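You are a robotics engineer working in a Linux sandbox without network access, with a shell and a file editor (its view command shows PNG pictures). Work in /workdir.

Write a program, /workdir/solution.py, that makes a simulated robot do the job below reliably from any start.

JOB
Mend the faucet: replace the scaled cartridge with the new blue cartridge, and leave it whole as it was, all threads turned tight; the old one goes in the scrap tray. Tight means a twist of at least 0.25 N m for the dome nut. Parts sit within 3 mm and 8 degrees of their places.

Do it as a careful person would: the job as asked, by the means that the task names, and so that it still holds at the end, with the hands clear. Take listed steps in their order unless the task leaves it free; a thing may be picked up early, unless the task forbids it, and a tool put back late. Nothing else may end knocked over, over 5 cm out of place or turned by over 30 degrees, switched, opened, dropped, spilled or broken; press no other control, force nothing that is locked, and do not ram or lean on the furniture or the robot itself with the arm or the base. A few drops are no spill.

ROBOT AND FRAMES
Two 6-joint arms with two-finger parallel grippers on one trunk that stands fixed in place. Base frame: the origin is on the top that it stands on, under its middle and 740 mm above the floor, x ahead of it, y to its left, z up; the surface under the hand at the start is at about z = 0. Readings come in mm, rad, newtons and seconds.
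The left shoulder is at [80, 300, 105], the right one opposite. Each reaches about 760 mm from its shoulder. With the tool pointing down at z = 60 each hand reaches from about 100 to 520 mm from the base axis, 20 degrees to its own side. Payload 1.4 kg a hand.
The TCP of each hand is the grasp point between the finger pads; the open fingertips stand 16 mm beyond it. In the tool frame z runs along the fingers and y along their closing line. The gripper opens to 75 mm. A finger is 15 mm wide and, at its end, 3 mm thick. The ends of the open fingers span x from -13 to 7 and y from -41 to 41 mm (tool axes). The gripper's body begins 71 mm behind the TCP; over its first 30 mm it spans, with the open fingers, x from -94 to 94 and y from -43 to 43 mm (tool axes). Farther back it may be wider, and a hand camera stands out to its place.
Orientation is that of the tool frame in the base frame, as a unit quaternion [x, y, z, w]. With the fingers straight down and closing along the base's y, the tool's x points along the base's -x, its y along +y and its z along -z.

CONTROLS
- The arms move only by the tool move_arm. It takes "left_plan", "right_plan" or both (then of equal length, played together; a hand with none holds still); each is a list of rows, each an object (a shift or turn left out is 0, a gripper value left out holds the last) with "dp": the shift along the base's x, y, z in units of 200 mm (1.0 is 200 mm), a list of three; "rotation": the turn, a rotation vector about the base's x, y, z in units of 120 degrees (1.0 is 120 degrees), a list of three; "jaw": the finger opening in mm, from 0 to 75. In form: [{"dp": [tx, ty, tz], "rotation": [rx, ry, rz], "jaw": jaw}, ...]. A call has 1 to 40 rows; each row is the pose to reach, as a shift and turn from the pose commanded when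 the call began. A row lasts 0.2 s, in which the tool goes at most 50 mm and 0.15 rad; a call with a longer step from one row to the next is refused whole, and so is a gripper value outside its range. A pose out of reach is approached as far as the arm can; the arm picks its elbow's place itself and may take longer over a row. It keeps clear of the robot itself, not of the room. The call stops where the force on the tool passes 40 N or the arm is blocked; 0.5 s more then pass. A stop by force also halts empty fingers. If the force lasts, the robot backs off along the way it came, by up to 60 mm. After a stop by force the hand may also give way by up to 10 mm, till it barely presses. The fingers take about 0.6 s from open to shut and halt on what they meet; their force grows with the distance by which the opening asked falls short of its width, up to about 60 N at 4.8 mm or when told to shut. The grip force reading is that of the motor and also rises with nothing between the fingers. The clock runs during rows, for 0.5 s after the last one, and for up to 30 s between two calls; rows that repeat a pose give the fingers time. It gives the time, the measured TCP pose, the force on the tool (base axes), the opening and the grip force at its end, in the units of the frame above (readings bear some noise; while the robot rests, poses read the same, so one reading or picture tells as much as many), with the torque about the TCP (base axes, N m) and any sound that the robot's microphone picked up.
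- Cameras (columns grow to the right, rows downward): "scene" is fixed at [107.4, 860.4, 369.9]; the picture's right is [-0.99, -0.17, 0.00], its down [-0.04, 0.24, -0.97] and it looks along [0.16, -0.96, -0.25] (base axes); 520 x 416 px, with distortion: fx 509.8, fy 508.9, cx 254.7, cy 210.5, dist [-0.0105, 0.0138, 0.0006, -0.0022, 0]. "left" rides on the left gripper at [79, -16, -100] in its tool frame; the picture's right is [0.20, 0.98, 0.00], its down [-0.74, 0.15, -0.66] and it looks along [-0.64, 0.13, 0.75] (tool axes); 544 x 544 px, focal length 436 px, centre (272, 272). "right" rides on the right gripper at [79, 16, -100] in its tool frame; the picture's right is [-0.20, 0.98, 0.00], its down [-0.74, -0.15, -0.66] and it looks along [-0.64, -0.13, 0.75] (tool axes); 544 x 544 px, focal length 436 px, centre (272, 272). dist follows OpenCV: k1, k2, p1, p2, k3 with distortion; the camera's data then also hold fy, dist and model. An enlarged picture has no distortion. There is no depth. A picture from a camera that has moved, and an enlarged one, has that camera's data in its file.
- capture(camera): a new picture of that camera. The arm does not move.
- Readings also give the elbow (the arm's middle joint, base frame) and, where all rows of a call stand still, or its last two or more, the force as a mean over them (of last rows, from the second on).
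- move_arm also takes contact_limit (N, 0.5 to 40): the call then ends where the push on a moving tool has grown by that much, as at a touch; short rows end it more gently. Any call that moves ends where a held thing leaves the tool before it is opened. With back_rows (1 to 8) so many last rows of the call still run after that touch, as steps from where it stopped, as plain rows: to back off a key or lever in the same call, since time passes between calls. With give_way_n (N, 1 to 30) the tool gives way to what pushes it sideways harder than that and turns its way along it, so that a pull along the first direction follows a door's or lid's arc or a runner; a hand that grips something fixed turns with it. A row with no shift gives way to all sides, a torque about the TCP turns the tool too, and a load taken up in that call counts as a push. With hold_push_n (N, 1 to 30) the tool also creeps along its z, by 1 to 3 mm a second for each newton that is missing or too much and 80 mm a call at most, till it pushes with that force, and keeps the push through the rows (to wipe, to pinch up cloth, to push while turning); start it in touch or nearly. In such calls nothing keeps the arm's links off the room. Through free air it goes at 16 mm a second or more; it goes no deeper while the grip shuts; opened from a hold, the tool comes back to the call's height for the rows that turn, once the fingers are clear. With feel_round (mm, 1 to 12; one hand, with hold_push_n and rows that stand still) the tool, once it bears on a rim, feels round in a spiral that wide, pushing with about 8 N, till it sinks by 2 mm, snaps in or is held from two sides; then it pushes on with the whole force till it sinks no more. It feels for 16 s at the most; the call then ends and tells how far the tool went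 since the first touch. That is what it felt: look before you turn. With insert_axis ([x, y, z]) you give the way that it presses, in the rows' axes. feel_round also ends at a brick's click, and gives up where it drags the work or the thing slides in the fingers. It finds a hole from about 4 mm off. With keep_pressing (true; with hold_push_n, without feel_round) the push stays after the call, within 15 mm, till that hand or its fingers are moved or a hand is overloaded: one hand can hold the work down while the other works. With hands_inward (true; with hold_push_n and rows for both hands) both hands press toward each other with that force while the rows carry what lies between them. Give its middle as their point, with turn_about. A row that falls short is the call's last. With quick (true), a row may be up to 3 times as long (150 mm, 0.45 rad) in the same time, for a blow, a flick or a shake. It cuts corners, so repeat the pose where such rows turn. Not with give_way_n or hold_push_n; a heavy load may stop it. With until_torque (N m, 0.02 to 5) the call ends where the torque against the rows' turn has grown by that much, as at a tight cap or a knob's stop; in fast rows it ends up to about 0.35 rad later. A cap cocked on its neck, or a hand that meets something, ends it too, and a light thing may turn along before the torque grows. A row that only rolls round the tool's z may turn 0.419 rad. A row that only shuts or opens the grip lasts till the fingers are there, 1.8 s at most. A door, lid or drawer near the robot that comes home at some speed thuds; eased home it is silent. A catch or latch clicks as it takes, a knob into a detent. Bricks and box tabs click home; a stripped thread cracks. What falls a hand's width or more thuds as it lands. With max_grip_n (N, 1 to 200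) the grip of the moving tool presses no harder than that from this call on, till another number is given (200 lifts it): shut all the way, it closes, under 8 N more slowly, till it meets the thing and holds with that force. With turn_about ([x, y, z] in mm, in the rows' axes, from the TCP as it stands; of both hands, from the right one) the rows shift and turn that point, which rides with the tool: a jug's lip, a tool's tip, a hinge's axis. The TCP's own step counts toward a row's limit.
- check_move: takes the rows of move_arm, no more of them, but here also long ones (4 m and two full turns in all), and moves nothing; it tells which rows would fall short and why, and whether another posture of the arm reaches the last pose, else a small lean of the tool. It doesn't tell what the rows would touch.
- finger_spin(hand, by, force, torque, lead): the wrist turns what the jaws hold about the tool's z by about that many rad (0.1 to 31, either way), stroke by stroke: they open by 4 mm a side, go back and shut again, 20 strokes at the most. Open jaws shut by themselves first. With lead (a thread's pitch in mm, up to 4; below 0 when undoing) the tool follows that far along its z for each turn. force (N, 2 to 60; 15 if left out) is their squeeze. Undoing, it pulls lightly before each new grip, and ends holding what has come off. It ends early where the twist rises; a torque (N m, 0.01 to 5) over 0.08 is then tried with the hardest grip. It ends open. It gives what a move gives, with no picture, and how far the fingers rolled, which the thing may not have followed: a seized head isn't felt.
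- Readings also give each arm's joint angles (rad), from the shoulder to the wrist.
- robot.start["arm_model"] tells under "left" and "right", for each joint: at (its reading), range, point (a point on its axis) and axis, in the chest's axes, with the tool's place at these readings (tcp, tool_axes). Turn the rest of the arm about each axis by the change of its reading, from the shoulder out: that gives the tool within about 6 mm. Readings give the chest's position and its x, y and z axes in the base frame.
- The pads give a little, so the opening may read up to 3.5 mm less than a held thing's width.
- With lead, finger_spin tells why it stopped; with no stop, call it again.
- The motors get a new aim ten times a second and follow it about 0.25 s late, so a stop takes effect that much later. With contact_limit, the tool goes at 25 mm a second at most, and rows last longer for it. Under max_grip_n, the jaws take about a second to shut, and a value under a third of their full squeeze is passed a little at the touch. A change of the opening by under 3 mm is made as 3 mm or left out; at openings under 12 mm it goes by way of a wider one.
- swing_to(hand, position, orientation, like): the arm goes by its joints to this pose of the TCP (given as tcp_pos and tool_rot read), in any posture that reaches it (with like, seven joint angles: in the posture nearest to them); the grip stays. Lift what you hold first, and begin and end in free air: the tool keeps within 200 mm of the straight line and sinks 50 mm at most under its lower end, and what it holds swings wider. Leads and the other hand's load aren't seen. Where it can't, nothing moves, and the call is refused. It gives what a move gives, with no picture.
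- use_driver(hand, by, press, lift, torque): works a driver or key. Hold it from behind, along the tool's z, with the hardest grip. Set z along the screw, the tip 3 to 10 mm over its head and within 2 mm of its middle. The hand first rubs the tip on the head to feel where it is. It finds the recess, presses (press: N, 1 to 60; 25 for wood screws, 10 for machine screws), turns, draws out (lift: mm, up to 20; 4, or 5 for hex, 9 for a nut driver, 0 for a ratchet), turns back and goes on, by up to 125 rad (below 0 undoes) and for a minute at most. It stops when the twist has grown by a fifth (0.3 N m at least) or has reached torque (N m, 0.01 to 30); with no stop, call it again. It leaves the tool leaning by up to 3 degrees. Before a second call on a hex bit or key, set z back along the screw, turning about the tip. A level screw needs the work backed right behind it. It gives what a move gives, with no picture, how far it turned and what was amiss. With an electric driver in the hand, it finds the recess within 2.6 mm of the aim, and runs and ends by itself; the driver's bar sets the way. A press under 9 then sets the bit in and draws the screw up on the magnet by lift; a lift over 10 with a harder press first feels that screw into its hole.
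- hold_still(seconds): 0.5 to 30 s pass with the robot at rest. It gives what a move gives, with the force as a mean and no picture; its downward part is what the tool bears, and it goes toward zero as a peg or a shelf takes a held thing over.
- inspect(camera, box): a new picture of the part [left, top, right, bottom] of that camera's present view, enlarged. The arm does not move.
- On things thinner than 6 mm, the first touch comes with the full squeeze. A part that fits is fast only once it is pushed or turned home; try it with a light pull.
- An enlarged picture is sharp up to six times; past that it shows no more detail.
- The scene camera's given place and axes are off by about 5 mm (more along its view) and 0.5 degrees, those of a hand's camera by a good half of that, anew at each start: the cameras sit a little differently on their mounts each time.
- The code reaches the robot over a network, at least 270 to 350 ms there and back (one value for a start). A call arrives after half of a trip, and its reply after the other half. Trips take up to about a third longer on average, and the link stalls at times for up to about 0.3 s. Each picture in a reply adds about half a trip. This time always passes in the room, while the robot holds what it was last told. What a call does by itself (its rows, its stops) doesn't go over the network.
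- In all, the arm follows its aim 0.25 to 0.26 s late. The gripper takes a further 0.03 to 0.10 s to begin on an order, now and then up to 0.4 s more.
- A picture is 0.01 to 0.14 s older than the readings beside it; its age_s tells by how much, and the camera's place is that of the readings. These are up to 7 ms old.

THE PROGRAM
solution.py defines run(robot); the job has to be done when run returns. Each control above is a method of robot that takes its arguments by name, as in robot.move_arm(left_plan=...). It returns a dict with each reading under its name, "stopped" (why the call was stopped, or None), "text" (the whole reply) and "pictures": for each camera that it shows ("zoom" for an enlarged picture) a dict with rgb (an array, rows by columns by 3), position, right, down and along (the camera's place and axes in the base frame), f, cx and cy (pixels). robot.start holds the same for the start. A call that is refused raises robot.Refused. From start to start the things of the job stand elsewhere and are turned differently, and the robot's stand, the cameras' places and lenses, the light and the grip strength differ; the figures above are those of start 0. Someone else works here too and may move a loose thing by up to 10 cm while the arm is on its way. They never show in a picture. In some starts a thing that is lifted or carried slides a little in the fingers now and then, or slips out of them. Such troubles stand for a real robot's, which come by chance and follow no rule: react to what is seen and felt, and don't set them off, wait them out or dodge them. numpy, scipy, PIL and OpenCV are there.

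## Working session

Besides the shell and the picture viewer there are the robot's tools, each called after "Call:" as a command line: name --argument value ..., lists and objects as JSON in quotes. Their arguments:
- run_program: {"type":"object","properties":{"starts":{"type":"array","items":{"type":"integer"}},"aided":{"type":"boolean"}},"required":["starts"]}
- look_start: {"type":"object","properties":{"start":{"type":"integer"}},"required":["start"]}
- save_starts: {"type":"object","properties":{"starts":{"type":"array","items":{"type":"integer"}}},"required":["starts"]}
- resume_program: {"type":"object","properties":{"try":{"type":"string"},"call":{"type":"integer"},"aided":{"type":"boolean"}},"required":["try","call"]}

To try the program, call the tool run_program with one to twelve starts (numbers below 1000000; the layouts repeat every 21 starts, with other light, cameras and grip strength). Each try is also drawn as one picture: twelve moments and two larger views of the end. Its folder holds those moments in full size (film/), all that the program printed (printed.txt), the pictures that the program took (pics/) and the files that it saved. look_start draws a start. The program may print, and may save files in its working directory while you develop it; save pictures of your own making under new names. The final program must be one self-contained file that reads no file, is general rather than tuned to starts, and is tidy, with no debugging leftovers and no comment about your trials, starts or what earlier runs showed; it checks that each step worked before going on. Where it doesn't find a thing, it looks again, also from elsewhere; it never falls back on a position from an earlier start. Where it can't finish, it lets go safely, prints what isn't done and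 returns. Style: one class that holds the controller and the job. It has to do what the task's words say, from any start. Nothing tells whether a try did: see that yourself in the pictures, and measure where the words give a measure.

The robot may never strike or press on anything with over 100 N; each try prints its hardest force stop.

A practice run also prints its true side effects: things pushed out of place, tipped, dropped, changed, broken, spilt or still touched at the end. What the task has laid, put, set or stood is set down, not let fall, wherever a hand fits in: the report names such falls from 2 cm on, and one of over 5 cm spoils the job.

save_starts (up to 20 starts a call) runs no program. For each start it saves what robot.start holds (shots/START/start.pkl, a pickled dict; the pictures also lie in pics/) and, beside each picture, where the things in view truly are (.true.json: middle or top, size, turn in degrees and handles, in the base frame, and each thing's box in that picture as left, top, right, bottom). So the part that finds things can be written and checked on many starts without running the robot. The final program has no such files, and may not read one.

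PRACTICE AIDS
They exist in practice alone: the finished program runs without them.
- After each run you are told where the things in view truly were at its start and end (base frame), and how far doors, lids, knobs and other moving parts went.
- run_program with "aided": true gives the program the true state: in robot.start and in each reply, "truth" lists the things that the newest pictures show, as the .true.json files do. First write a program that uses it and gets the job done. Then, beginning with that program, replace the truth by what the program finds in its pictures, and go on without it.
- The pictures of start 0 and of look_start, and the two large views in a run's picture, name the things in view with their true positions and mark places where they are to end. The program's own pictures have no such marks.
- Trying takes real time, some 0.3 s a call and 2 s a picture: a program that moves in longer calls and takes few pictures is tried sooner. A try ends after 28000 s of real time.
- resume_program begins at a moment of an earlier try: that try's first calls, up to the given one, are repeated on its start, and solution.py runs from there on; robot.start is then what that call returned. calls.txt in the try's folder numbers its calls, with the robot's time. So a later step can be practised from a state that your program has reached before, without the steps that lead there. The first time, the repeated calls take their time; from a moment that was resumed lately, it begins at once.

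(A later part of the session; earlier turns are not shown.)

```bash
cd /workdir && sed -n 1,330p src/d_job.py
```

```text
    # ------------------------------------------------------------ finding the things

    def make_parts(self):
        def part(name, shape, tones, areas, rests, grips=(), balls=(), weight=0, seat=None):
            return SimpleNamespace(name=name, shape=shape, tones=tones, areas=areas, rests=rests, grips=grips,
                                   balls=np.array(balls, float), weight=weight, seat=seat, seated=False, lost=False,
                                   pose=None, held=None, grip=None)

        def movable(name, shape, tones, areas, core, turns, tools, width, balls, weight, seat):
            rests = resting(shape[0], core, turns)
            grips = [[grip_across(T, width) for T in tools]] + grips_when_fallen(shape[0], core, rests)
            return part(name, shape, tones, areas, rests, grips, balls, weight, seat)
        chrome = (-1.0, -0.25)
        hub = [pointing((-14, 0, 24), yaw, pitch) for yaw in (0, 180) for pitch in (20, 28, 5)]
        hub += [pointing((0, 0, 24), yaw, 5) @ spin('x', lean) for yaw in (0, 180) for lean in (12, -12)]
        blade = [(x, y, 12, 13) for x in (-12, 12) for y in (-12, 12)]
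        blade += [(x, y, 22, 8) for x in (-35, -58, -82) for y in (-9, 9)]
        self.lever = movable('lever', LEVER, chrome, (500, 5500), (-4, 0, 13), [spin('x', a) for a in (180, 90, -90)],
                             hub, 44, blade, 2.0, 125)
        rim = [spin('z', yaw) @ NUT_GRIP @ spin('y', pitch) for pitch in (0, 25) for yaw in (0, 45, -45, 90, -90, 135, -135, 180)]
        self.nut = movable('dome nut', NUT, chrome, (250, 2500), (0, 0, 13), [spin('x', 180)],
                           rim, 48.5, [(x, y, 13, 14) for x in (-9, 9) for y in (-9, 9)], 1.2, 95)
        stem = [spin('z', yaw) @ pointing((-3, 0, 66.5), 0, pitch)
                for pitch in (18, 26, 34, 4) for yaw in (0, -90, 90, 180)]
        self.old, self.new = (movable(name, shape, tones, (500, 3000), (0, 0, 25), [],
                                      stem, 8.5, [(0, 0, 17, 20), (0, 0, 30, 19), (0, 0, 55, 10)], 0.8, 78)
                              for name, shape, tones in (('old cartridge', cartridge_shape(SCALE, SCALE), (-1.7, -0.7)),
                                                         ('new cartridge', cartridge_shape(WHITE, BLUE), (0.35, 9))))
        self.tray = part('scrap tray', TRAY, (-9, -1.5), (2500, 25000), [pose()])
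        self.lever.seated = self.nut.seated = self.old.seated = True
        self.nut.undone = 0
        self.parts = [self.lever, self.nut, self.old, self.new, self.tray]

    def rest_of(self, part, P):
        """Which of its ways to rest a part at P is nearest to."""
        return int(np.argmax([rest[2, :3] @ P[2, :3] for rest in part.rests]))

    def on_faucet(self, P):
        return P[2, 3] > 60 and np.linalg.norm((P - self.faucet)[:2, 3]) < 40

    def guesses(self, part, view, others):
        """Poses worth trying; only a part that was lost sight of may lie other than upright."""
        turns = [spin('z', yaw) for yaw in range(0, 180 if part is self.tray else 360, 15)]
        poses = [turn @ rest for rest in part.rests[:None if part.lost else 1]
                 for turn in turns[:1 if part is self.nut and abs(rest[2, 2]) > 0.5 else None]]
        guesses = list(guess_by_patch(view, part, poses, others))
        if part is self.lever:
            guesses += guess_by_dots(view, 0)
        if part.lost:
            guesses += [self.faucet @ up(part.seat + rise) @ turn for rise in (3, 11, 19, 29) for turn in turns]
        return guesses

    def refine(self, part, view, T, others):
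        """Fit a part that rests near the pose T, and judge the result."""
        spread = [12, 12, 4, 0.06, 0.06, 0.3] if part.lost else [12, 12, 2, 0.01, 0.01, 0.3]
        found = fit(view, part.shape, T, spread, others, about=inv(part.rests[self.rest_of(part, T)]))
        found.match = compare(view, part.shape, found.pose, others)
        found.sound = found.count > 40 and found.share > 0.55 and found.match.mismatch < 0.2 and found.match.gain > 0
        return found

    def spot(self, part, view):
        """Find a thing in a view; tells whether it is there."""
        others = self.scene(part) + self.in_hand(view)
        guesses = [(compare(view, part.shape, T, others).gain, T) for T in self.guesses(part, view, others)]
        guesses = [T for gain, T in sorted(guesses, key=lambda g: -g[0])[:5] if gain > 0]
        fits = [self.refine(part, view, T, others) for T in guesses + ([] if part.pose is None else [part.pose])]
        best = max((f for f in fits if f.sound), key=lambda f: f.match.gain * f.share, default=None)
        if best is None or best.match.in_view < 0.5:
            return False
        part.pose = T = best.pose
        if part is self.nut and abs(T[2, 2]) > 0.5:
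            part.pose = T @ spin('z', (self.bearing(self.arm, T) - heading(T[:3, 0])) * np.sign(T[2, 2]))
        return True

    def ground(self, view, z=0):
        """Pixels of the map's cells at this level, and which of them no known thing hides."""
        X = apply(inv(view.camera), GRID + (0, 0, z))
        u = project(view, X)
        shown = lookup(view, view.tone, u)[1] & (X[..., 2] > 0) & (np.linalg.norm(X, axis=2) < 700)
        shown[shown] = depict(view, self.scene() + self.in_hand(view) + POLE, u[shown])[0] > X[shown][:, 2]
        return u, shown

    def chart(self, view):
        """Note where this view shows bare table, and where the leaflet, which leans back like a heap."""
        u, shown = self.ground(view)
        tone, light = lookup(view, view.tone, u)[0], lookup(view, view.rgb[..., 0], u)[0]
        bare = shown & (np.abs(tone) < 0.17)
        if bare.any():
            self.clear |= bare
            self.paper |= shown & (tone < -0.25) & (light > 1.6 * np.median(light[bare]))
        sheet = cv2.morphologyEx((self.paper & ~self.clear).astype(np.uint8), cv2.MORPH_CLOSE, np.ones((5, 5)))
        sheet = cv2.morphologyEx(sheet, cv2.MORPH_OPEN, np.ones((9, 9)))
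        self.heap = np.minimum(1.4 * CELL * cv2.distanceTransform(sheet, cv2.DIST_L2, 5), 270)
        return shown, bare

    def sweep(self, arm, centre, radius):
        """Views that cover the table round a centre, nearest first, each taken when it is asked for."""
        away = np.linalg.norm(GRID[..., :2] - centre[:2], axis=2)
        in_reach = np.linalg.norm(GRID[..., :2] - arm.points[0, :2], axis=2) < 620
        todo = (away < radius) & (GRID[..., 0] > -60) & in_reach
        for T, solids in POLE + [(self.faucet, BODY)] + [(pose(a.points[0] * (1, 1, 0)), ARM_FOOT) for a in self.arms]:
            todo &= distance(solids, apply(inv(T), GRID.reshape(-1, 3))).reshape(todo.shape) > 15
        for _ in range(10):
            todo &= self.heap == 0
            worth = cv2.erode(todo.astype(np.uint8), np.ones((3, 3))) > 0
            if not worth.any():
                break
            density = cv2.blur(worth.astype(np.float32), (19, 19))
            target = GRID[np.unravel_index(np.argmax(worth * (density - away / 400 + 2)), todo.shape)]
            todo &= np.linalg.norm(GRID - target, axis=2) > 50
            view = self.look_at(arm, target, 380)
            if view is not None:
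                self.chart(view)
                shown = self.ground(view)[1] & self.ground(view, 60)[1]
                todo &= cv2.erode(shown.astype(np.uint8), np.ones((5, 5))) == 0
                yield view

    def search(self, part):
        """Views of where a thing was last seen, then of the table round about, with one arm and the other."""
        last = part.pose[:3, 3] * (1, 1, 0) + (0, 0, 90 if self.on_faucet(part.pose) else 25)
        far = np.linalg.norm(last - self.arm.points[0]) > 520
        loaded = [arm for arm in self.arms if arm.load is not None]
        for radius, spans in ((200, (270, 330)), (420, ())):
            for arm in loaded or ((self.helper, self.arm) if far else (self.arm, self.helper)):
                self.enlist(arm)
                for choice, span in enumerate(spans):
                    yield from filter(None, [self.look_at(arm, last, span, choice)])
                    part.lost = part is not self.tray
                yield from self.sweep(arm, last, radius)

    def locate(self, part):
        """Find a loose thing; unless it is where it was, a second look from close by has to bear that out."""
        before = part.pose
        for view in self.search(part):
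            if self.spot(part, view):
                if not part.lost and np.linalg.norm((part.pose - before)[:3, 3]) < 30:
                    return
                view = self.look_at(view.arm, apply(part.pose, corners(part.shape).mean(0)), 240, 1)
                if view is None or self.spot(part, view):
                    return
        raise RuntimeError(f'the {part.name} is not to be found')

    def survey(self):
        """Find the faucet, calibrate the nearer arm on it, and find the other things and the free table."""
        for arm in self.arms:
            self.wake(arm)
        for arm, x, y in [(arm, x, y) for x, y in ((270, 60), (270, 200), (160, 0), (400, 0)) for arm in self.arms]:
            view = self.look_at(arm, (x, y * arm.side, 100), 300)
            if view is not None and self.sight_afresh(view):
                break
        else:
            raise RuntimeError('the faucet is not to be seen')
        if self.faucet[1, 3] < -20:
            self.arm, self.helper = self.helper, self.arm
        self.enlist(self.arm)
        self.anchored = True
        self.helper.sights.clear()

        def all_found(view):
            return all([part.pose is not None or self.spot(part, view) for part in (self.new, self.tray)])
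        for view in self.sweep(self.arm, self.faucet[:3, 3], 230):
            all_found(view)
        for radius in (400, 600):
            for arm in (self.arm, self.helper):
                if self.new.pose is None or self.tray.pose is None:
                    self.enlist(arm)
                    any(map(all_found, self.sweep(arm, self.faucet[:3, 3], radius)))
        for part in (self.new, self.tray):
            if part.pose is None:
                raise RuntimeError(f'the {part.name} is not to be found')

    # ------------------------------------------------------------ handling

    def workable(self, arm, part, P, grip, rise=20):
        """Whether the arm can hold the part at P with this grip, and raise it straight by so much."""
        q = self.reach(arm, P @ grip.pose, 0.06)
        return (q is not None and self.reach(arm, up(rise) @ P @ grip.pose, 0.04) is not None
                and self.reach_leaning(arm, P @ grip.pose @ up(-70)) is not None
                and self.clearance(arm, q, grip.opening, contact=part) > 6)

    def holds_at(self, part, P, arms, grips=slice(None)):
        """The arms and grips with which the part can be taken from P, the best first."""
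        return ((arm, grip) for arm in arms for grip in part.grips[self.rest_of(part, P)][grips]
                if self.workable(arm, part, P, grip, 42 if self.on_faucet(P) else 20))

    def choose_grip(self, part, P, goals, arms):
        """An arm and a grip that serve both at P and at one of the poses and rises of goals(arm), or None."""
        for arm, grip in self.holds_at(part, P, arms):
            if any(self.rest_of(part, goal) == self.rest_of(part, P) and self.workable(arm, part, goal, grip, rise)
                   for goal, rise in goals(arm)):
                return arm, grip
        return None

    def room_for(self, arm, part, grip, rest=0, suits=lambda P: True, taker=None):
        """A pose to set the part down at, on bare table near the faucet and away from other things, or None."""
        taker = taker or arm
        room = CELL * cv2.distanceTransform((self.clear & (self.heap == 0)).astype(np.uint8), cv2.DIST_L2, 5)
        for T, solids in self.scene(part) + POLE:
            room = np.minimum(room, distance(solids, apply(inv(T), GRID.reshape(-1, 3) + (0, 0, 5))).reshape(room.shape))
        strain = sum(np.abs(np.linalg.norm(GRID[..., :2] - a.points[0, :2], axis=2) - 280) ** 2 for a in (arm, taker))
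        score = np.minimum(room, 125) - 0.25 * np.linalg.norm(GRID - self.faucet[:3, 3], axis=2) - strain / 700
        balls = apply(part.rests[rest], part.balls[:, :3])
        middle = pose(-balls.mean(0) * (1, 1, 0))
        extent = 25 + np.linalg.norm(apply(middle, balls)[:, :2], axis=1).max()
        score[room < extent] = -np.inf
        for _ in range(25):
            cell = np.unravel_index(score.argmax(), score.shape)
            if score[cell] == -np.inf:
                break
            away = np.linalg.norm(GRID - GRID[cell], axis=2)
            score[away < 35] = -np.inf
            handy = pose(GRID[cell]) @ spin('z', self.bearing(taker, pose(GRID[cell])))
            places = [handy @ spin('z', yaw) @ middle @ part.rests[rest] for yaw in TURNS]
            P = next((P for P in places if self.workable(arm, part, P, grip, 25) and suits(P)), None)
            if P is not None and (arm.load is not None or self.is_bare(arm, GRID[cell], away < extent, part)):
                return P
        return None

    def is_bare(self, arm, point, cells, part):
        """Look whether these cells of the map are bare table, but for the part itself."""
        self.enlist(arm)
        view = self.look_at(arm, point, 300)
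        if view is None:
            return False
        cells = cells & (distance(part.shape, apply(inv(part.pose), GRID.reshape(-1, 3))).reshape(cells.shape) > 25)
        shown, bare = (x[cells] for x in self.chart(view))
        return shown.sum() >= 0.7 * len(shown) and bare.sum() >= 0.95 * shown.sum()

    def place_for(self, arm, part, grip):
        place = self.room_for(arm, part, grip)
        if place is None:
            raise RuntimeError(f'there is no room to set the {part.name} down')
        return place

    def gauge(self, view):
        """Measure how the part lies in the fingers, in whose plane it may have slid or turned."""
        part, tool = view.arm.load, view.camera @ inv(self.eye(view.arm))
        found = fit(view, part.shape, tool @ part.held, [2.5, 1, 2.5, 0.006, 0.025, 0.012], self.scene(),
                    REACHES[1:], inv(part.held))
        if found.count > 30 and found.share > 0.45 and part is not self.nut:
            part.held = inv(tool) @ found.pose

    def seize(self, arm, part, grip, force):
        """Shut the fingers, which centres the part between them, and note how it is held."""
        self.grip(arm, 0, force)
        if not self.holds(arm, grip):
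            raise LookupError(f'the fingers did not get hold of the {part.name}')
        slid = untwist(inv(self.tool(arm)) @ part.pose @ grip.pose) * (1, 0, 1, 0, 1, 0)
        arm.load, part.grip, part.held = part, grip, twist(slid) @ inv(grip.pose)
        part.seated = part.lost = False

    def carried(self, arm):
        return self.tool(arm) @ arm.load.held

    def carry(self, arm, P, **options):
        """Move the held part along a straight line to the pose P."""
        return self.line(arm, P @ inv(arm.load.held), **options)

    def release(self, arm):
        part, arm.load = arm.load, None
        part.pose = self.faucet @ up(part.seat) if part.seated else self.tool(arm) @ part.held
        self.steer(arm, [self.joints(arm)], free=False)
        self.grip(arm, part.grip.opening)

    def withdraw(self, arm, height=70, **options):
        self.line(arm, up(height) @ self.tool(arm), step=15, **options)

    def still_there(self, part, arm):
        """Look again at a thing that the hand is close to; tells whether it is about where it was."""
        view, before = self.look(arm), part.pose
        found = self.refine(part, view, before, self.scene(part) + self.in_hand(view))
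        if found.sound:
            part.pose = found.pose
        fair = found.sound or found.match.mismatch < 0.1 and found.match.gain > 0
        return fair and np.linalg.norm((found.pose - before)[:3, 3]) < 18

    def pick_up(self, arm, part, grip):
        """Take a loose part, watching on the way down that it is still where it was."""
        self.enlist(arm)
        self.move(arm, part.pose @ grip.pose @ up(-85), jaw=grip.opening)
        for height in (40, 0):
            if not self.still_there(part, arm):
                raise LookupError(f'the {part.name} is not where it was')
            self.line(arm, part.pose @ grip.pose @ up(-height), step=8)
        self.settle(arm, part.pose @ grip.pose, 1.8)
        self.seize(arm, part, grip, GENTLE)
        self.gauge(self.look(arm))
        self.withdraw(arm, 70)

    def relay(self, part, serves, taker):
        """Set a loose part down anew: a quarter turn nearer to upright, or else where the next step can be made."""
        def suits(P):
            return serves(P) or self.rest_of(part, P) and any(self.holds_at(part, P, [taker], TURNING))
        rest, arms = self.rest_of(part, part.pose), (self.arm, self.helper)
        for goal, grips in [(next_rest(rest), TURNING)] * (rest > 0) + [(rest, slice(None))]:
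            for arm, grip in self.holds_at(part, part.pose, arms, grips):
                place = self.room_for(arm, part, grip, goal, suits, taker)
                if place is not None:
                    self.pick_up(arm, part, grip)
                    return self.set_down(arm, place)
        raise RuntimeError(f'the {part.name} lies where no hand can take it')

    def fetch(self, part, goals, arms):
        """Pick a part up so that it can go to one of the goals, first turning or shifting it if need be."""
        for _ in range(7):
            self.locate(part)
            choice = self.choose_grip(part, part.pose, goals, arms)
            if choice is not None:
                self.pick_up(choice[0], part, choice[1])
                return choice[0]
            self.relay(part, lambda P: self.choose_grip(part, P, goals, arms), arms[0])
        raise RuntimeError(f'the {part.name} cannot be brought into a handy position')

    def set_down(self, arm, P):
        """Stand the held part at P: lower it till the table takes it, and let go."""
        part = arm.load
        self.move(arm, up(60) @ P @ inv(part.held))
        self.gauge(self.look(arm))
        self.carry(arm, up(14) @ P, step=12)
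        self.settle(arm, up(14) @ P @ inv(part.held), 5)
        lag = self.carried(arm)[2, 3] - P[2, 3] - 14
        for depth in (-5, -10, -15, -20):
            self.carry(arm, up(depth) @ P, step=4, free=False)
            if self.carried(arm)[2, 3] - P[2, 3] - depth > np.clip(lag, -1, 2) + 3:
                break
        self.release(arm)
        index = self.rest_of(part, P)
        part.pose, part.lost = levelled(part.pose @ inv(part.rests[index])) @ part.rests[index], index > 0
        self.line(arm, self.tool(arm) @ up(-40))
        self.withdraw(arm, 50)
```

```bash
cd /workdir && sed -n 331,630p src/d_job.py; cat src/z_dbg.py; cat mk.sh
```

```text
    def take_from_seat(self, arm, part, grip, height):
        """Pull the lever or the cartridge straight up and off the faucet."""
        self.enlist(arm)
        self.move(arm, part.pose @ grip.pose @ up(-55), jaw=grip.opening)
        self.sight(self.look(arm))
        self.line(arm, part.pose @ grip.pose, step=8)
        self.sight(self.look(arm))
        self.settle(arm, part.pose @ grip.pose, 1.5)
        self.seize(arm, part, grip, FIRM)
        for pull in (0, 10, 20):
            self.carry(arm, up(height) @ part.pose, step=4, free=False, push=-pull)
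            if self.carried(arm)[2, 3] > part.seat + height - 12:
                return self.withdraw(arm, 22, max_grip_n=GENTLE)
        part.seated = True
        self.release(arm)
        raise LookupError(f'the {part.name} does not come off')

    def hover(self, arm, P):
        """Bring the held part to P over the faucet, and measure both afresh there."""
        self.carry(arm, P, step=6, max_grip_n=FIRM)
        self.come_down(arm, P @ inv(arm.load.held))
        view = self.look(arm)
        self.gauge(view)
        self.sight(view)

    def enter(self, arm, seat, mouth, depth):
        """Lower the held part by some depth into a mouth that lies so high over its seat, trying round about.

        Returns the seat as the part has found it.
        """
        part, facing = arm.load, spin('z', heading(self.tool(arm)[:3, 0]))
        for count, (x, y) in enumerate(PECKS):
            if count % 7 == 0:
                self.hover(arm, up(mouth + 7) @ seat)
            over = pose(apply(facing, (x, y, mouth + 3.5))) @ seat
            self.come_down(arm, over @ inv(part.held))
            self.settle(arm, over @ inv(part.held), 0.7, part.held[:3, 3])
            self.carry(arm, up(-3.5 - depth) @ over, step=2.5, free=False)
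            if self.carried(arm)[2, 3] < seat[2, 3] + mouth - 0.55 * depth:
                return pose(np.r_[self.carried(arm)[:2, 3], seat[2, 3]], seat[:3, :3])
            self.carry(arm, over, step=4, free=False)
        raise LookupError(f'the {part.name} does not go into its place')

    def comes_up(self, arm):
        """Try what the fingers hold with a light pull, and come back if it stays."""
        before = self.tool(arm)
        self.line(arm, up(9) @ before, step=3, free=False)
        if self.tool(arm)[2, 3] > before[2, 3] + 4.5:
            return True
        self.line(arm, before, step=3, free=False)
        return False

    # ------------------------------------------------------------ the nut's thread

    def nut_pose(self, rise, roll):
        """The nut so high over its seat, turned so that the wrist that holds it has about this roll."""
        return (pose(self.faucet[:3, 3] + (0, 0, self.nut.seat + rise))
                @ spin('z', self.bearing(self.arm, self.faucet) + roll))

    def roll(self):
        return wrap(heading((self.tool(self.arm) @ inv(NUT_GRIP))[:3, 0]) - self.bearing(self.arm, self.faucet))

    def stroke(self, rise, start, end, step=7, **options):
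        """Turn the tool round the faucet's axis from one roll to another."""
        grip = NUT_GRIP if self.arm.load is None else inv(self.nut.held)
        rolls = np.linspace(start, end, int(abs(end - start) / step) + 2)[1:]
        return self.follow(self.arm, [self.nut_pose(rise, roll) @ grip for roll in rolls], free=False, **options)

    def reach_round_nut(self, rise):
        """Lower the open fingers round the nut, and sight the faucet from both ends of a stroke."""
        arm = self.arm
        self.enlist(arm)
        self.move(arm, self.nut_pose(rise + 68, 0) @ NUT_GRIP, jaw=NUT_HOLD.opening)
        self.line(arm, self.nut_pose(rise + 28, 0) @ NUT_GRIP)
        self.sight(self.look(arm))
        self.line(arm, self.nut_pose(rise + 3, 0) @ NUT_GRIP, step=6)
        for start, end in ((0, STROKE), (STROKE, -STROKE)):
            self.stroke(rise + 3, start, end, step=12)
            self.sight(self.look(arm))

    def check_nut(self):
        away = np.linalg.norm((self.tool(self.arm) @ inv(NUT_GRIP) - self.faucet)[:2, 3])
        if away > 9 or not self.holds(self.arm, NUT_HOLD):
            raise LookupError('the fingers have no proper hold of the dome nut')

    def grip_nut(self, rise, roll):
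        self.settle(self.arm, self.nut_pose(rise, roll) @ NUT_GRIP, 3)
        self.grip(self.arm, 0)
        self.check_nut()

    def unscrew(self):
        """Undo the nut stroke by stroke till it follows a light pull, and lift it off."""
        arm, nut = self.arm, self.nut
        self.reach_round_nut(nut.undone)
        for _ in range(12):
            self.grip_nut(nut.undone, -STROKE)
            self.stroke(nut.undone + 1, -STROKE, STROKE, until_torque=2 if nut.undone < 3 else 0.6)
            nut.undone = min(nut.undone + 0.75, 4.5)
            self.check_nut()
            if nut.undone > 3.5 and self.comes_up(arm):
                nut.pose = self.tool(arm) @ inv(NUT_GRIP)
                self.seize(arm, nut, NUT_HOLD, FIRM)
                above = pose(self.faucet[:3, 3]) @ spin('z', heading(nut.pose[:3, 0]))
                self.carry(arm, up(nut.seat + 32) @ above, step=5)
                return self.carry(arm, up(nut.seat + 72) @ above, max_grip_n=GENTLE)
            self.grip(arm, NUT_HOLD.opening)
            self.stroke(nut.undone + 1.5, self.roll(), -STROKE, step=12)
        raise RuntimeError('the dome nut does not come off')

    def wobble_on(self, centre):
        """Work the held nut over the collar: tilted, its rim slides down the collar's edge toward the middle."""
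        arm = self.arm
        toward = heading(self.tool(arm)[:3, 0])
        self.come_down(arm, up(16) @ centre @ inv(self.nut.held))
        turns = np.arange(15, 661, 15)
        leans = 6 * np.minimum(1, np.minimum(turns, 660 - turns) / 90)
        poses = [leaned(up(8 + max(0, 8 - turn / 12)) @ centre, toward + turn, lean) for turn, lean in zip(turns, leans)]
        self.follow(arm, [P @ inv(self.nut.held) for P in poses], free=False)
        self.carry(arm, up(4) @ centre, step=2, free=False, push=3)
        return self.carried(arm)[2, 3] < centre[2, 3] + 8.5

    def start_thread(self):
        """Set the held nut on its thread and give it half a turn under a light push."""
        arm, nut = self.arm, self.nut
        nut.held = nut.held @ spin('z', heading(inv(nut.held)[:3, 1]) - 90)
        self.move(arm, self.nut_pose(72, STROKE) @ inv(nut.held))
        self.hover(arm, self.nut_pose(60, STROKE))
        self.carry(arm, self.nut_pose(32, STROKE), step=6)
        self.hover(arm, self.nut_pose(20, STROKE))
        for x in (0, 2.5, -2.5, 0):
            if self.wobble_on(self.nut_pose(0, STROKE) @ pose((x, 0, 0))):
                break
        else:
            raise LookupError('the dome nut does not go over the collar')
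        self.stroke(4, STROKE, -STROKE, step=5, push=4, until_torque=0.5)
        nut.seated, nut.undone = True, 3.75
        self.release(arm)

    def tighten(self):
        """Run the nut down and pull it tight; tells whether it got tight, and that at the end of its thread."""
        arm, nut = self.arm, self.nut
        for _ in range(9):
            self.stroke(nut.undone + 2, self.roll(), STROKE, step=12)
            self.grip_nut(nut.undone + 0.5, STROKE)
            nut.undone = max(nut.undone - 0.75, 0)
            stopped = self.stroke(nut.undone, STROKE, -STROKE, step=5, until_torque=0.45)
            if stopped:
                for _ in range(12):
                    turned = np.radians(2.5) * -arm.axes[5, 2]
                    self.send(arm, [arm.aim + turned * np.eye(6)[5]])
                    if abs(self.read(arm, 'ft_torque')[2]) > TIGHT:
                        self.steer(arm, [self.joints(arm)], free=False)
                        return nut.undone < 1.6
            self.check_nut()
            self.grip(arm, NUT_HOLD.opening)
        return False

    # ------------------------------------------------------------ the steps of the job

    def clear_faucet(self, part):
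        """Take a part that has dropped back onto the faucet off it again."""
        if self.on_faucet(part.pose):
            self.locate(part)
        if self.on_faucet(part.pose):
            self.relay(part, lambda P: True, self.arm)

    def remove_lever(self):
        arm, lever = self.arm, self.lever
        if lever.seated:
            place = self.place_for(arm, lever, lever.grips[0][0])
            self.take_from_seat(arm, lever, lever.grips[0][0], 34)
            self.set_down(arm, place)
        self.clear_faucet(lever)

    def remove_nut(self):
        if self.nut.seated:
            place = self.place_for(self.arm, self.nut, NUT_HOLD)
            self.unscrew()
            self.set_down(self.arm, place)
        self.clear_faucet(self.nut)

    def tray_places(self, arm, leans=(0, 12)):
        """Poses for the old cartridge in the tray: lying, or standing with its foot swung outward to reach farther."""
        middle = pose(self.tray.pose[:3, 3] * (1, 1, 0) + (0, 0, 4)) @ spin('z', self.bearing(arm, self.tray.pose))
        standing = [middle @ pose((-lean / 2, 0, 0.3 * lean)) @ spin('y', -lean) @ spin('z', yaw)
                    for lean in leans for yaw in TURNS]
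        return [(P, 35) for P in standing + [middle @ spin('z', yaw) @ self.old.rests[1] for yaw in TURNS]]

    def in_tray(self):
        x, y, z = apply(inv(self.tray.pose) @ self.old.pose, (0, 0, 25))
        return abs(x) < 55 and abs(y) < 40 and z < 40

    def scrap_old(self):
        old, arms = self.old, (self.arm, self.helper)
        self.locate(self.tray)
        if old.seated:
            arm, grip = self.choose_grip(old, old.pose, self.tray_places, arms) or (self.arm, old.grips[0][0])
            self.take_from_seat(arm, old, grip, 40)
        elif self.in_tray():
            return
        else:
            arm = self.fetch(old, self.tray_places, arms)
        for _ in range(4):
            grip, seen = old.grip._replace(pose=inv(old.held)), self.tray.pose
            place = next((P for P, rise in self.tray_places(arm, (0, 12, 22))
                          if self.rest_of(old, P) == self.rest_of(old, old.pose) and self.workable(arm, old, P, grip, rise)), None)
            if place is None:
                break
            self.move(arm, up(55) @ place @ grip.pose @ up(-35))
            if self.still_there(self.tray, arm):
                self.set_down(arm, pose((self.tray.pose - seen)[:3, 3] * (1, 1, 0)) @ place)
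                old.lost = True
                self.locate(old)
                if self.in_tray():
                    return
                break
            self.locate(self.tray)
        raise LookupError('the old cartridge did not get into the scrap tray')

    def insert_new(self):
        arm, new = self.arm, self.new
        seat = self.faucet @ up(new.seat)
        self.fetch(new, lambda arm: [(seat, 42)], [arm])
        self.move(arm, up(60) @ seat @ inv(new.held))
        self.hover(arm, up(58) @ seat)
        seat = self.enter(arm, seat, 29, 10)
        for yaw in (0, 4, -4, 8, -8):
            self.carry(arm, seat @ spin('z', yaw), step=3, free=False, push=6)
            if self.carried(arm)[2, 3] < new.seat + 3:
                self.carry(arm, seat, free=False, push=14)
                new.seated = True
                self.release(arm)
                return self.withdraw(arm, 45)
        raise LookupError('the key of the new cartridge does not go into its slot')

    def refit_nut(self):
        arm, nut = self.arm, self.nut
        if nut.seated:
            self.reach_round_nut(nut.undone)
        else:
            self.fetch(nut, lambda arm: [(self.nut_pose(0, roll), 25) for roll in (0, 120, 240)], [arm])
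            self.start_thread()
        tight = self.tighten()
        self.grip(arm, NUT_HOLD.opening)
        self.withdraw(arm, 30)
        self.withdraw(arm, 45)
        if not tight:
            self.remove_nut()
            raise LookupError('the dome nut did not run down its thread')

    def refit_lever(self):
        arm, lever = self.arm, self.lever
        seat = self.faucet @ up(lever.seat)
        self.fetch(lever, lambda arm: [(seat, 32)], [arm])
        self.move(arm, up(50) @ seat @ inv(lever.held))
        self.hover(arm, up(48) @ seat)
        seat = self.enter(arm, seat, 19, 10)
        for push in (8, 18, 25, 32, 40):
            self.carry(arm, seat, step=3, free=False, push=push)
            if (self.heard or push > 30) and not self.comes_up(arm):
                lever.seated = True
                self.release(arm)
                return self.withdraw(arm, 55)
        raise LookupError('the lever does not click on')

    def recover(self):
        """After a slip or a miss: set down what is held, raise the hands, and look for what has dropped."""
        for arm in self.arms:
            part = arm.load
            if part is not None:
                if self.on_faucet(self.carried(arm)):
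                    self.line(arm, up(150 - min(self.carried(arm)[2, 3], 130)) @ self.tool(arm), step=5, max_grip_n=GENTLE)
                grip, rest = part.grip._replace(pose=inv(part.held)), self.rest_of(part, part.pose)
                place = self.room_for(arm, part, grip, rest)
                if place is None:
                    raise RuntimeError(f'there is no room to set the {part.name} down')
                self.set_down(arm, place)
            elif self.tool(arm)[2, 3] < 200:
                self.grip(arm, 70)
                self.withdraw(arm, 70)
                self.swing(arm, self.joints(arm))
        for part in self.parts:
            if part.lost and not (part is self.old and self.in_tray()):
                self.locate(part)

    def work(self):
        self.survey()
        for step in (self.remove_lever, self.remove_nut, self.scrap_old, self.insert_new, self.refit_nut, self.refit_lever):
            for attempts_left in range(5, -1, -1):
                try:
                    step()
                    break
                except LookupError as trouble:
                    if not attempts_left:
                        raise RuntimeError(trouble)
                    self.recover()
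        self.park(self.arm)


import pickle, time, traceback
np.set_printoptions(precision=1, suppress=True, linewidth=200)
OUT = open('dbg.txt', 'w')
def say(*a): print(*a, file=OUT, flush=True)
def show(A, B): return gap(A, B) * [1, 1, 1, 57.3, 57.3, 57.3]
NAMES = {'lever': 'lever handle', 'dome nut': 'dome nut', 'old cartridge': 'scaled cartridge', 'new cartridge': 'blue cartridge', 'scrap tray': 'scrap tray'}
class Dbg(FaucetRepair):
    def __init__(self, robot):
        self.snaps = {}; self.log = []; self.steers = []; self.n = 0; self.truth = {t['name']: t for t in robot.start.get('truth') or []}; self.tag = ''; self.depth = 0; self.fresh = set()
        super().__init__(robot)
    def call(self, control, **k):
        r = super().call(control, **k); self.n += 1
        self.fresh = {t['name'] for t in r.get('truth') or []}
        for t in r.get('truth') or []: self.truth[t['name']] = t
        extra = [l[:130] for l in r['text'].split('\n') if not l.startswith(('t:', 'left', 'right', 'chest', 'stops so far', 'pictures'))]
        if extra and control == 'move_arm': say('   !', self.n, extra, [(r[h + '_grip_width'], r[h + '_grasp_force']) for h in ('left', 'right')])
        return r
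    def state(self, arm):
        T = self.tool(arm) if arm.load is None else self.carried(arm); p = T[:3, 3] - self.faucet[:3, 3]
        s = f"{self.n} {arm.hand[0]} {'tool' if arm.load is None else 'load'} {p} yaw {heading(T[:3, 0]):.0f} tilt {tilt(T):.1f} F {self.read(arm, 'force')} tz {self.read(arm, 'ft_torque')[2]:.2f} w {self.read(arm, 'grip_width')} g {self.read(arm, 'grasp_force')}"
        q = arm.load or (self.nut if self.tag in ('unscrew', 'tighten') else None)
        if q is not None and NAMES[q.name] in self.fresh and hasattr(self, 'F0'):
            t = self.true(q); s += f' | true {t[0][:3, 3] - self.F0[:3, 3]} yaw {heading(t[0][:3, 0]):.0f} tilt {t[1]}'
        return s
    def steer(self, arm, path, free=True, **k):
        q0 = self.joints(arm); r = super().steer(arm, path, free, **k)
        if free and not r: self.steers.append((arm.hand, q0, np.array(path), self.joints(arm), arm.aim.copy(), arm.load and arm.load.name))
        return r
    def follow(self, arm, poses, **k):
        r = super().follow(arm, poses, **k)
        if not k.get('free', True): say('    go', self.state(arm), {a: b for a, b in k.items() if a != 'free'} or '', f'lag5 {1000 * (arm.aim - self.joints(arm))[5]:.0f}')
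        return r
    def settle(self, arm, T, tol, point=(0, 0, 0)):
        n = self.n; super().settle(arm, T, tol, point)
        if self.n > n or tol < 2.5: say('    settle', (self.n - n) // 2, apply(self.tool(arm), point) - apply(T, point), self.state(arm))
    def send(self, arm, aims, **k):
        r = super().send(arm, aims, **k)
        if self.tag == 'tighten' and len(aims) == 1: say('    twist', self.state(arm))
        return r
    def look(self, arm):
        v = super().look(arm)
        self.log.append(dict(n=self.n, rgb=v.rgb, f=v.f, centre=v.centre, q=v.q, way=v.way, hand=arm.hand, camera=v.camera, jaw=float(self.read(arm, 'grip_width')), truth=dict(self.truth), faucet=self.faucet, eye=self.eye(arm), tag=self.tag,
                             load=arm.load and (arm.load.name, arm.load.held), parts={p.name: (p.pose, p.seated) for p in self.parts}))
        return v
    def snap(self, name):
        import copy, zlib
        d = copy.deepcopy({k: v for k, v in vars(self).items() if k not in ('robot', 'reply', 'log', 'steers', 'snaps')})
        for p in d['parts']: p.shape = p.grips = None; p.grip = p.grip and tuple(p.grip)
        self.snaps[self.n, name] = zlib.compress(pickle.dumps(d))
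    def dump(self):
        pickle.dump(self.snaps, open('snaps.pkl', 'wb'))
        for v in self.log: v['rgb'] = cv2.imencode('.png', v['rgb'])[1]
        pickle.dump(dict(views=self.log, steers=self.steers, arms={a.hand: {k: x for k, x in vars(a).items() if k != 'load'} for a in self.arms}, faucet=self.faucet), open('log.pkl', 'wb'))
        im = np.dstack([self.clear * 200, self.paper * 100, self.heap * .9]).astype(np.uint8)
        for T, S in self.scene(): im[distance(S, apply(inv(T), (GRID + (0, 0, 22)).reshape(-1, 3))).reshape(im.shape[:2]) < 5] = 255
        cv2.imwrite('map.png', im[::-1, ::-1])
    def true(self, p):
        t = self.truth.get(NAMES[p.name])
        if t is None or 'centre' not in t: return None
        c = {'lever': (-33, 0, 13.5), 'dome nut': (0, 0, 13), 'scrap tray': (0, 0, 15)}.get(p.name, (-1.5, 0, 33))
        return pose(t['centre']) @ spin('z', t.get('yaw', 0) + (0 if p.name == 'scrap tray' else 90)) @ pose(-np.array(c)), t.get('tilt')
    def error(self, p, T):
        t = self.true(p)
        if t is None or not hasattr(self, 'F0'): return ''
        T = self.F0 @ inv(self.faucet) @ T
        if t[1] > 20:
            c = {'lever': (-33, 0, 13.5), 'dome nut': (0, 0, 13)}.get(p.name, (-1.5, 0, 33))
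            return f"err {apply(T, c) - self.truth[NAMES[p.name]]['centre']} tilt {tilt(T):.0f}/{t[1]}"
        e = show(T, t[0]); return f'err {e[:3]} yaw {e[5]:.0f} tilt {tilt(T):.0f}/{t[1]}'
    def sight(self, view, doubt=3, guess=None):
        r = super().sight(view, doubt, guess); f = FITS[-1]
        if not hasattr(self, 'F0') and 'dome nut' in self.truth: self.F0 = pose(self.truth['dome nut']['centre'][:2] + [0])
        if self.faucet is not None: say(f'  sight {self.n} {view.arm.hand[0]} {r} {f.count} {f.share:.2f}', show(f.pose @ up(100), self.faucet @ up(100)))
        return r
    def spot(self, p, view):
        k = len(FITS); r = super().spot(p, view)
        if len(FITS) > k: say(f'  spot {self.n} {p.name} {r}', [(f.count, round(float(f.share), 2), self.rest_of(p, f.pose), round(float(f.match.mismatch), 2), int(f.match.gain)) for f in sorted(FITS[k:], key=lambda f: -f.count)[:2]], (p.pose[:3, 3], self.rest_of(p, p.pose), self.error(p, p.pose)) if r else '')
        return r
    def still_there(self, p, arm):
        r = super().still_there(p, arm); f = FITS[-1]
        say(f'  there {self.n} {p.name} {r} {f.count} {f.share:.2f} m{f.match.mismatch:.2f}', self.error(p, p.pose))
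        return r
    def gauge(self, view, *a, **k):
        p = view.arm.load; h = p.held; r = super().gauge(view, *a, **k); f = FITS[-1]
        say(f'  gauge {self.n} {p.name} {f.count} {f.share:.2f}', show(inv(view.camera @ inv(self.eye(view.arm))) @ f.pose, h), self.error(p, self.carried(view.arm)))
        return r
def traced(name):
    def f(self, *a, **k):
        self.snap(name); old = self.tag; self.tag = name; name == 'grip_nut' or say(f"> {name} {self.n} t={self.reply['t']}", *[x.name for x in a if hasattr(x, 'name')])
        try: return getattr(FaucetRepair, name)(self, *a, **k)
        except Exception as e:
            if not getattr(e, 'told', 0): e.told = 1; say(f'X {name} {self.n}: {e!r}')
            raise
        finally: self.tag = old
    return f
for name in 'survey locate room_for pick_up set_down take_from_seat enter unscrew start_thread fetch remove_lever remove_nut scrap_old insert_new refit_nut refit_lever recover relay tighten grip_nut wobble_on inspect_work give_up'.split():
    if hasattr(FaucetRepair, name): setattr(Dbg, name, traced(name))
FITS = []; _fit = fit
def fit(*a, **k):
    FITS.append(_fit(*a, **k)); return FITS[-1]
def restore(robot, blob):
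    import zlib, base64
    j = Dbg.__new__(Dbg); j.make_parts(); fresh = {p.name: p for p in j.parts}
    vars(j).update(pickle.loads(zlib.decompress(base64.b64decode(blob))))
    for p in j.parts:
        for k, v in vars(fresh[p.name]).items():
            if k not in ('pose', 'held', 'seated', 'undone', 'lost', 'grip'): setattr(p, k, v)
    for p in j.parts: p.grip = p.grip and Grip(*p.grip)
    j.robot, j.reply, j.log, j.steers, j.snaps = robot, robot.start, [], [], {}
    return j
BLOB = None
def run(robot):
    j = Dbg(robot) if BLOB is None else restore(robot, BLOB)
    try:
        j.work() if BLOB is None else trial(j); print('END', j.n, j.reply['t'])
    except Exception as e:
        say(traceback.format_exc()); print('FAILED', j.n, repr(e))
    finally:
        j.dump()
#!/bin/sh
cd /workdir && cat src/[a-d]_*.py src/z_dbg.py > solution.py && python3 -c "import ast;ast.parse(open('solution.py').read())"
```

```bash
cd /workdir && cat dev/sum.py dev/ed.py dev/off.py dev/resume.py dev/r6.py; python3 dev/sum.py 029
```

```text
import sys, glob, re
for d in sorted(glob.glob(f'/workdir/runs/{sys.argv[1]}*')):
    out = []; pecks = 0
    for l in open(d + '/dbg.txt'):
        m = re.match(r'> (\w+) (\d+)', l)
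        if m and m[1] in ('remove_lever', 'remove_nut', 'scrap_old', 'insert_new', 'refit_nut', 'refit_lever', 'relay', 'wobble_on', 'tighten', 'enter', 'give_up', 'inspect_work'): out.append({'remove_lever': 'L-', 'remove_nut': 'N-', 'scrap_old': 'O', 'insert_new': 'C', 'refit_nut': 'N+', 'refit_lever': 'L+', 'wobble_on': 'w', 'tighten': 't', 'enter': 'e'}.get(m[1], m[1]) + m[2])
        if l.startswith('X'): out.append('\n     ' + re.sub(r'(LookupError|RuntimeError)', lambda m: m[1][0], l.strip())[:110] + '\n    ')
        if l.startswith('   !') and ('force' in l or 'blocked' in l or 'crack' in l or 'thud' in l or 'short' in l): out.append('{' + l.strip()[2:100] + '}')
    print(d.split('/')[-1], ' '.join(out), '|', open(d + '/printed.txt').read().strip()[-100:])
G='/workdir/src/a_geo.py'; V='/workdir/src/b_vis.py'; C='/workdir/src/c_core.py'; D='/workdir/src/d_job.py'; Z='/workdir/src/z_dbg.py'
def sub(f, a, b):
    s=open(f).read(); assert s.count(a) == 1, (f, a, s.count(a)); open(f,'w').write(s.replace(a,b))
def span(f, a, b, new):
    s=open(f).read(); i=s.index(a); k=len(s) if b is None else s.index(b, i + 1); open(f,'w').write(s[:i]+new+s[k:])
"""offline helpers: from off import *"""
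import sys, glob, pickle, os
_src = ''.join(open(f).read() for f in sorted(glob.glob('/workdir/src/[a-d]_*.py')))
exec(compile(_src, 'sol', 'exec'))
np.set_printoptions(precision=1, suppress=True, linewidth=200)
def show(A, B): return gap(A, B) * [1, 1, 1, 57.3, 57.3, 57.3]
class Fake:
    def __init__(s, n=0): s.start = pickle.load(open(f'/workdir/shots/{n}/start.pkl', 'rb'))
def job(n=0): return FaucetRepair(Fake(n))
def load(run):
    d = glob.glob(f'/workdir/runs/{run}*')[0]; L = pickle.load(open(d + '/log.pkl', 'rb')); j = job(); j.faucet = L['faucet']
    for a in j.arms: vars(a).update(L['arms'][a.hand])
    return j, L
def view_of(j, L, n):
    r = next(v for v in L['views'] if v['n'] == n); arm = j.arms[r['hand'] == 'right']
    v = make_view(dict(rgb=cv2.imdecode(r['rgb'], 1), f=r['f'], cx=r['centre'][0] + .5, cy=r['centre'][1] + .5))
    v.free = past_fingers(v, arm.mount, r['jaw']); v.arm, v.q, v.way, v.camera, v.rec = arm, r['q'], r['way'], r['camera'], r
    j.faucet = r['faucet']
    for p in j.parts: p.pose, p.seated = r['parts'][p.name]
    for a in j.arms: a.load = None
    if r['load']: arm.load = next(p for p in j.parts if p.name == r['load'][0]); arm.load.held = r['load'][1]
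    return v
def draw(v, fits, box=None, k=3):
    box = box or (0, 0, 544, 544); x0, y0, x1, y1 = box
    im = cv2.resize(np.ascontiguousarray(v.rgb[y0:y1, x0:x1, ::-1]), None, fx=k, fy=k, interpolation=cv2.INTER_CUBIC)
    im = np.clip(im * 1.5, 0, 255).astype(np.uint8)
    for f in fits:
        if not f.count: continue
        u = project(v, apply(inv(v.camera) @ f.pose, f.points))
        for p, g in zip(u, f.good): cv2.circle(im, tuple(int(round(t * 16)) for t in ((p - (x0, y0) + .5) * k - .5)), 16, (0, 255, 0) if g else (0, 0, 255), -1, cv2.LINE_AA, 4)
    return im
"""resume.py RUN CALL NAME file_with_trial"""
import sys, glob, pickle, base64, os
run, n, name, f = sys.argv[1:5]
os.system('/workdir/mk.sh')
S = pickle.load(open(glob.glob(f'/workdir/runs/{run}*')[0] + '/snaps.pkl', 'rb'))
code = open(f).read() if os.path.exists(f) else f'def trial(j):\n    {f}\n'
open('/workdir/solution.py', 'a').write(f"\nBLOB = {base64.b64encode(S[int(n), name])!r}\n" + code)
from off import *
ims = []
def best(run, n, name):
    j, L = load(run); v = view_of(j, L, n); p = getattr(j, name); p.lost = True; p.pose = None; p.seated = False
    others = j.scene(p) + j.in_hand(v)
    gs = sorted([(compare(v, p.shape, T, others).gain, T) for T in j.guesses(p, v, others)], key=lambda g: -g[0])[:5]
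    fs = [j.refine(p, v, T, others) for g, T in gs]
    cs = [compare(v, p.shape, f.pose, others) for f in fs]
    print(run, n, [(j.rest_of(p, f.pose), f.count, round(float(f.share), 2), round(float(c.mismatch), 2), int(c.gain), int(g[0])) for f, c, g in zip(fs, cs, gs)])
    f = fs[int(np.argmax([f.share * c.gain for f, c in zip(fs, cs)]))]
    u = project(v, apply(inv(v.camera) @ f.pose, p.balls[:, :3].mean(0))).astype(int); u = np.clip(u, 90, 454)
    ims.append(draw(v, [f], (u[0] - 90, u[1] - 90, u[0] + 90, u[1] + 90), k=2))
if __name__ == '__main__':
    for a in (('025_start3', 390, 'lever'), ('025_start3', 392, 'lever'), ('025_start3', 394, 'lever'), ('025_start5', 151, 'old')): best(*a)
    cv2.imwrite('/tmp/a.png', np.hstack(ims))
029_start0 L-35 {47 ['heard: thud', 'stopped in row 11 (left hand): the held thing left the tool; the commanded pos} 
     X set_down 47: L('the lever slipped out of the fingers')
     L-54 N-54 O101 C126 
     X pick_up 135: L('the fingers did not get hold of the new cartridge')
     C142 
     X pick_up 153: L('the new cartridge slipped out of the fingers')
     C164 e181 N+194 w214 t222 N-267 
     X refit_nut 308: L('the dome nut did not run down its thread')
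     N+315 w337 w342 w347 t355 N-404 
     X refit_nut 449: L('the dome nut did not run down its thread')
     N+456 w478 t486 L+525 
     X pick_up 537: L('the lever slipped out of the fingers')
     L+544 
     X pick_up 556: L('the lever slipped out of the fingers')
     L+563 e582 | END 608 1792.0
029_start1 L-45 N-64 O113 C150 e165 N+177 {188 ['heard: thud', 'stopped in row 6 (left hand): the held thing left the tool; the commanded pos} 
     X start_thread 188: L('the dome nut slipped out of the fingers')
     N+203 
     X locate 281: R('the dome nut is not to be found')
     | FAILED 281 RuntimeError('the dome nut is not to be found')
029_start2 L-33 N-52 O98 C122 relay124 
     X pick_up 132: L('the fingers did not get hold of the new cartridge')
     C135 relay137 
     X pick_up 149: L('the fingers did not get hold of the new cartridge')
     C152 relay154 
     X pick_up 168: L('the fingers did not get hold of the new cartridge')
     C171 relay173 e208 N+220 w240 w245 w250 w255 
     X start_thread 260: L('the dome nut does not go over the collar')
     N+269 w289 w294 w299 w304 
     X start_thread 309: L('the dome nut does not go over the collar')
     N+318 w350 w355 w360 w365 t373 L+412 e431 
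     X refit_lever 513: L('the lever does not click on')
     L+526 e543 
     X refit_lever 562: L('the lever does not click on')
     L+577 e600 | END 630 1432.1
029_start4 L-37 N-56 O105 C133 e150 N+164 w184 t192 L+219 e236 
     X refit_lever 256: L('the lever does not click on')
     L+267 e284 | END 300 729.8
```

```bash
cd /workdir && sed -n '/> insert_new 126/,/> refit_nut 194/p' runs/029_start0/dbg.txt | cut -c1-230 | head -70
```

```text
> insert_new 126 t=329.0
> fetch 126 t=329.0 new cartridge
> locate 126 t=329.0 new cartridge
  spot 128 new cartridge True [(232, 0.95, 0, 0.06, 1724), (232, 0.95, 0, 0.06, 1734)] (array([220.5, 295.1,  -2.5]), 0, 'err [-1.7  2.8 -2.5] yaw 2 tilt 0/0')
> pick_up 128 t=337.0 new cartridge
  there 131 new cartridge True 233 0.97 m0.07 err [-1.1 -1.7 -3.2] yaw -1 tilt 0/0
  there 133 new cartridge True 227 0.95 m0.07 err [-1.8 -1.3 -2.9] yaw -1 tilt 1/0
    settle 0 [-0.7 -1.   0.4] 134 l tool [-82.5 193.7  64. ] yaw 91 tilt 162.4 F [-0.5  0.7  0.5] tz -0.05 w 40.4 g 0.0
   ! 135 ['stopped in row 2 (left hand): the held thing left the tool; the commanded pose is now the measured one'] [(12.5, 1.1), (0.0, 42.2)]
X pick_up 135: LookupError('the fingers did not get hold of the new cartridge')
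> recover 135 t=357.6
> locate 138 t=362.6 lever
  spot 140 lever True [(234, 0.97, 0, 0.02, 4218), (234, 0.97, 0, 0.02, 4218)] (array([389.4, 279.4,  -0.5]), 0, 'err [ 0.7  0.  -1. ] yaw -1 tilt 0/0')
  spot 142 lever True [(226, 0.96, 0, 0.02, 6108), (226, 0.96, 0, 0.02, 6109)] (array([389.4, 279.1,  -1. ]), 0, 'err [ 0.8 -0.3 -1.5] yaw -0 tilt 1/0')
> insert_new 142 t=371.5
> fetch 142 t=371.5 new cartridge
> locate 142 t=371.5 new cartridge
  spot 144 new cartridge True [(220, 0.9, 0, 0.06, 1730), (218, 0.9, 0, 0.06, 1756)] (array([221.6, 295.2,  -2.6]), 0, 'err [-1.5  2.9 -2.6] yaw 2 tilt 0/0')
> pick_up 144 t=383.6 new cartridge
  there 147 new cartridge True 235 0.97 m0.07 err [-1.1 -1.5 -3.4] yaw -1 tilt 1/0
  there 149 new cartridge True 225 0.96 m0.06 err [-1.3 -1.9 -2.8] yaw -1 tilt 1/0
    settle 0 [-0.3  0.1  0.9] 150 l tool [-80.6 194.2  64.6] yaw 90 tilt 162.4 F [0.7 0.  2. ] tz -0.02 w 39.8 g 0.1
  gauge 152 new cartridge 163 0.92 [-0.5  0.1 -0.9  0.  -0.4 -0.1] err [-2.7 -2.1 -1.8] yaw -1 tilt 0/0
   ! 153 ['stopped in row 6 (left hand): the held thing left the tool; the commanded pose is now the measured one'] [(0.0, 26.8), (0.0, 42.2)]
X pick_up 153: LookupError('the new cartridge slipped out of the fingers')
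> recover 153 t=408.2
> locate 156 t=413.2 lever
  spot 158 lever True [(233, 0.96, 0, 0.02, 4411), (233, 0.96, 0, 0.02, 4411)] (array([389.2, 279.9,   0. ]), 0, 'err [ 0.6  0.4 -0.5] yaw -1 tilt 1/0')
  spot 160 lever True [(236, 0.98, 0, 0.02, 4384), (236, 0.98, 0, 0.02, 4384)] (array([387.1, 282.3,  -2. ]), 0, 'err [-1.5  2.9 -2.5] yaw 0 tilt 2/0')
> locate 160 t=426.3 new cartridge
  spot 162 new cartridge True [(220, 0.96, 0, 0.06, 1750), (218, 0.96, 0, 0.06, 1756)] (array([243.6, 304.7,  -4.4]), 0, 'err [-1.6  2.3 -4.4] yaw 3 tilt 1/0')
  spot 164 new cartridge True [(236, 0.97, 0, 0.05, 2328), (235, 0.97, 0, 0.05, 2322)] (array([244.8, 302. ,  -3.4]), 0, 'err [-0.3 -0.4 -3.4] yaw -1 tilt 1/0')
> insert_new 164 t=441.1
> fetch 164 t=441.1 new cartridge
> locate 164 t=441.1 new cartridge
  spot 166 new cartridge True [(214, 0.94, 0, 0.09, 1854), (213, 0.95, 0, 0.09, 1848)] (array([243.8, 302.2,  -3.4]), 0, 'err [-1.4 -0.2 -3.4] yaw -1 tilt 1/0')
  spot 168 new cartridge True [(226, 0.91, 0, 0.09, 2209), (222, 0.91, 0, 0.09, 2165)] (array([244.2, 304.4,  -1.7]), 0, 'err [-0.9  2.  -1.7] yaw -86 tilt 0/0')
> pick_up 168 t=456.9 new cartridge
  there 170 new cartridge True 212 0.82 m0.10 err [-2.2 -1.8 -2.8] yaw -91 tilt 1/0
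  there 172 new cartridge True 215 0.81 m0.10 err [-1.8 -1.3 -3. ] yaw -91 tilt 1/0
    settle 0 [ 0.9 -0.4  1. ] 173 l tool [-57.9 204.1  64.5] yaw 90 tilt 162.6 F [0.3 0.1 1.6] tz 0.01 w 40.3 g 0.1
   ! 174 ['stopped in row 1 (left hand): the held thing left the tool; the commanded pose is now the measured one'] [(8.2, 32.0), (0.0, 42.3)]
  gauge 175 new cartridge 152 0.72 [-0.7 -0.  -0.8  0.  -0.3 -0.1] err [-2.  -1.8 -2. ] yaw -91 tilt 1/0
  gauge 181 new cartridge 144 0.70 [ 0.1  0.2  0.4  0.1  0.4 -0.1] err [ 0.1  1.  -2. ] yaw -90 tilt 1/0
  sight 181 l True 94 0.74 [ 1.7  1.1  0.7 -0.1  0.7  0. ]
> enter 181 t=488.9
  gauge 185 new cartridge 144 0.69 [ 0.2  0.   0.   0.1  0.2 -0.1] err [ 0.  -0.8 -2.5] yaw -90 tilt 0/0
  sight 185 l True 114 0.64 [-0.3 -0.5  0.8 -0.1 -0.2  0. ]
    settle 0 [ 0.5  0.1 -0.3] 187 l load [  0.5   0.1 110.2] yaw 0 tilt 0.2 F [ 3.1 -1.3  0. ] tz 0.01 w 8.2 g 31.7 | true [  0.    0.5 112. ] yaw 90 tilt 1
    go 188 l load [ 0.9  0.6 98.2] yaw 1 tilt 0.3 F [ 2.  -0.6  1.1] tz 0.01 w 8.2 g 31.7 | true [  0.    0.5 101. ] yaw 90 tilt 1  lag5 0
    go 189 l load [ 0.1  0.  81.1] yaw 0 tilt 0.3 F [ 1.1 -0.1  8.3] tz -0.03 w 8.2 g 31.9 | true [ 0.   0.5 85. ] yaw 90 tilt 1 {'push': 6} lag5 -7
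    go 190 l load [-0.4  0.4 81. ] yaw 4 tilt 0.7 F [-1.2  1.2  4.8] tz -0.11 w 8.2 g 31.8 | true [-0.1  0.5 85. ] yaw 93 tilt 1 {'push': 6} lag5 24
    go 191 l load [-0.3  0.4 78.9] yaw 2 tilt 0.7 F [-2.2  0.6 16.6] tz 0.26 w 8.2 g 31.9 | true [-0.1  1.5 84. ] yaw 92 tilt 2 {'push': 14} lag5 -38
> refit_nut 194 t=511.3
```

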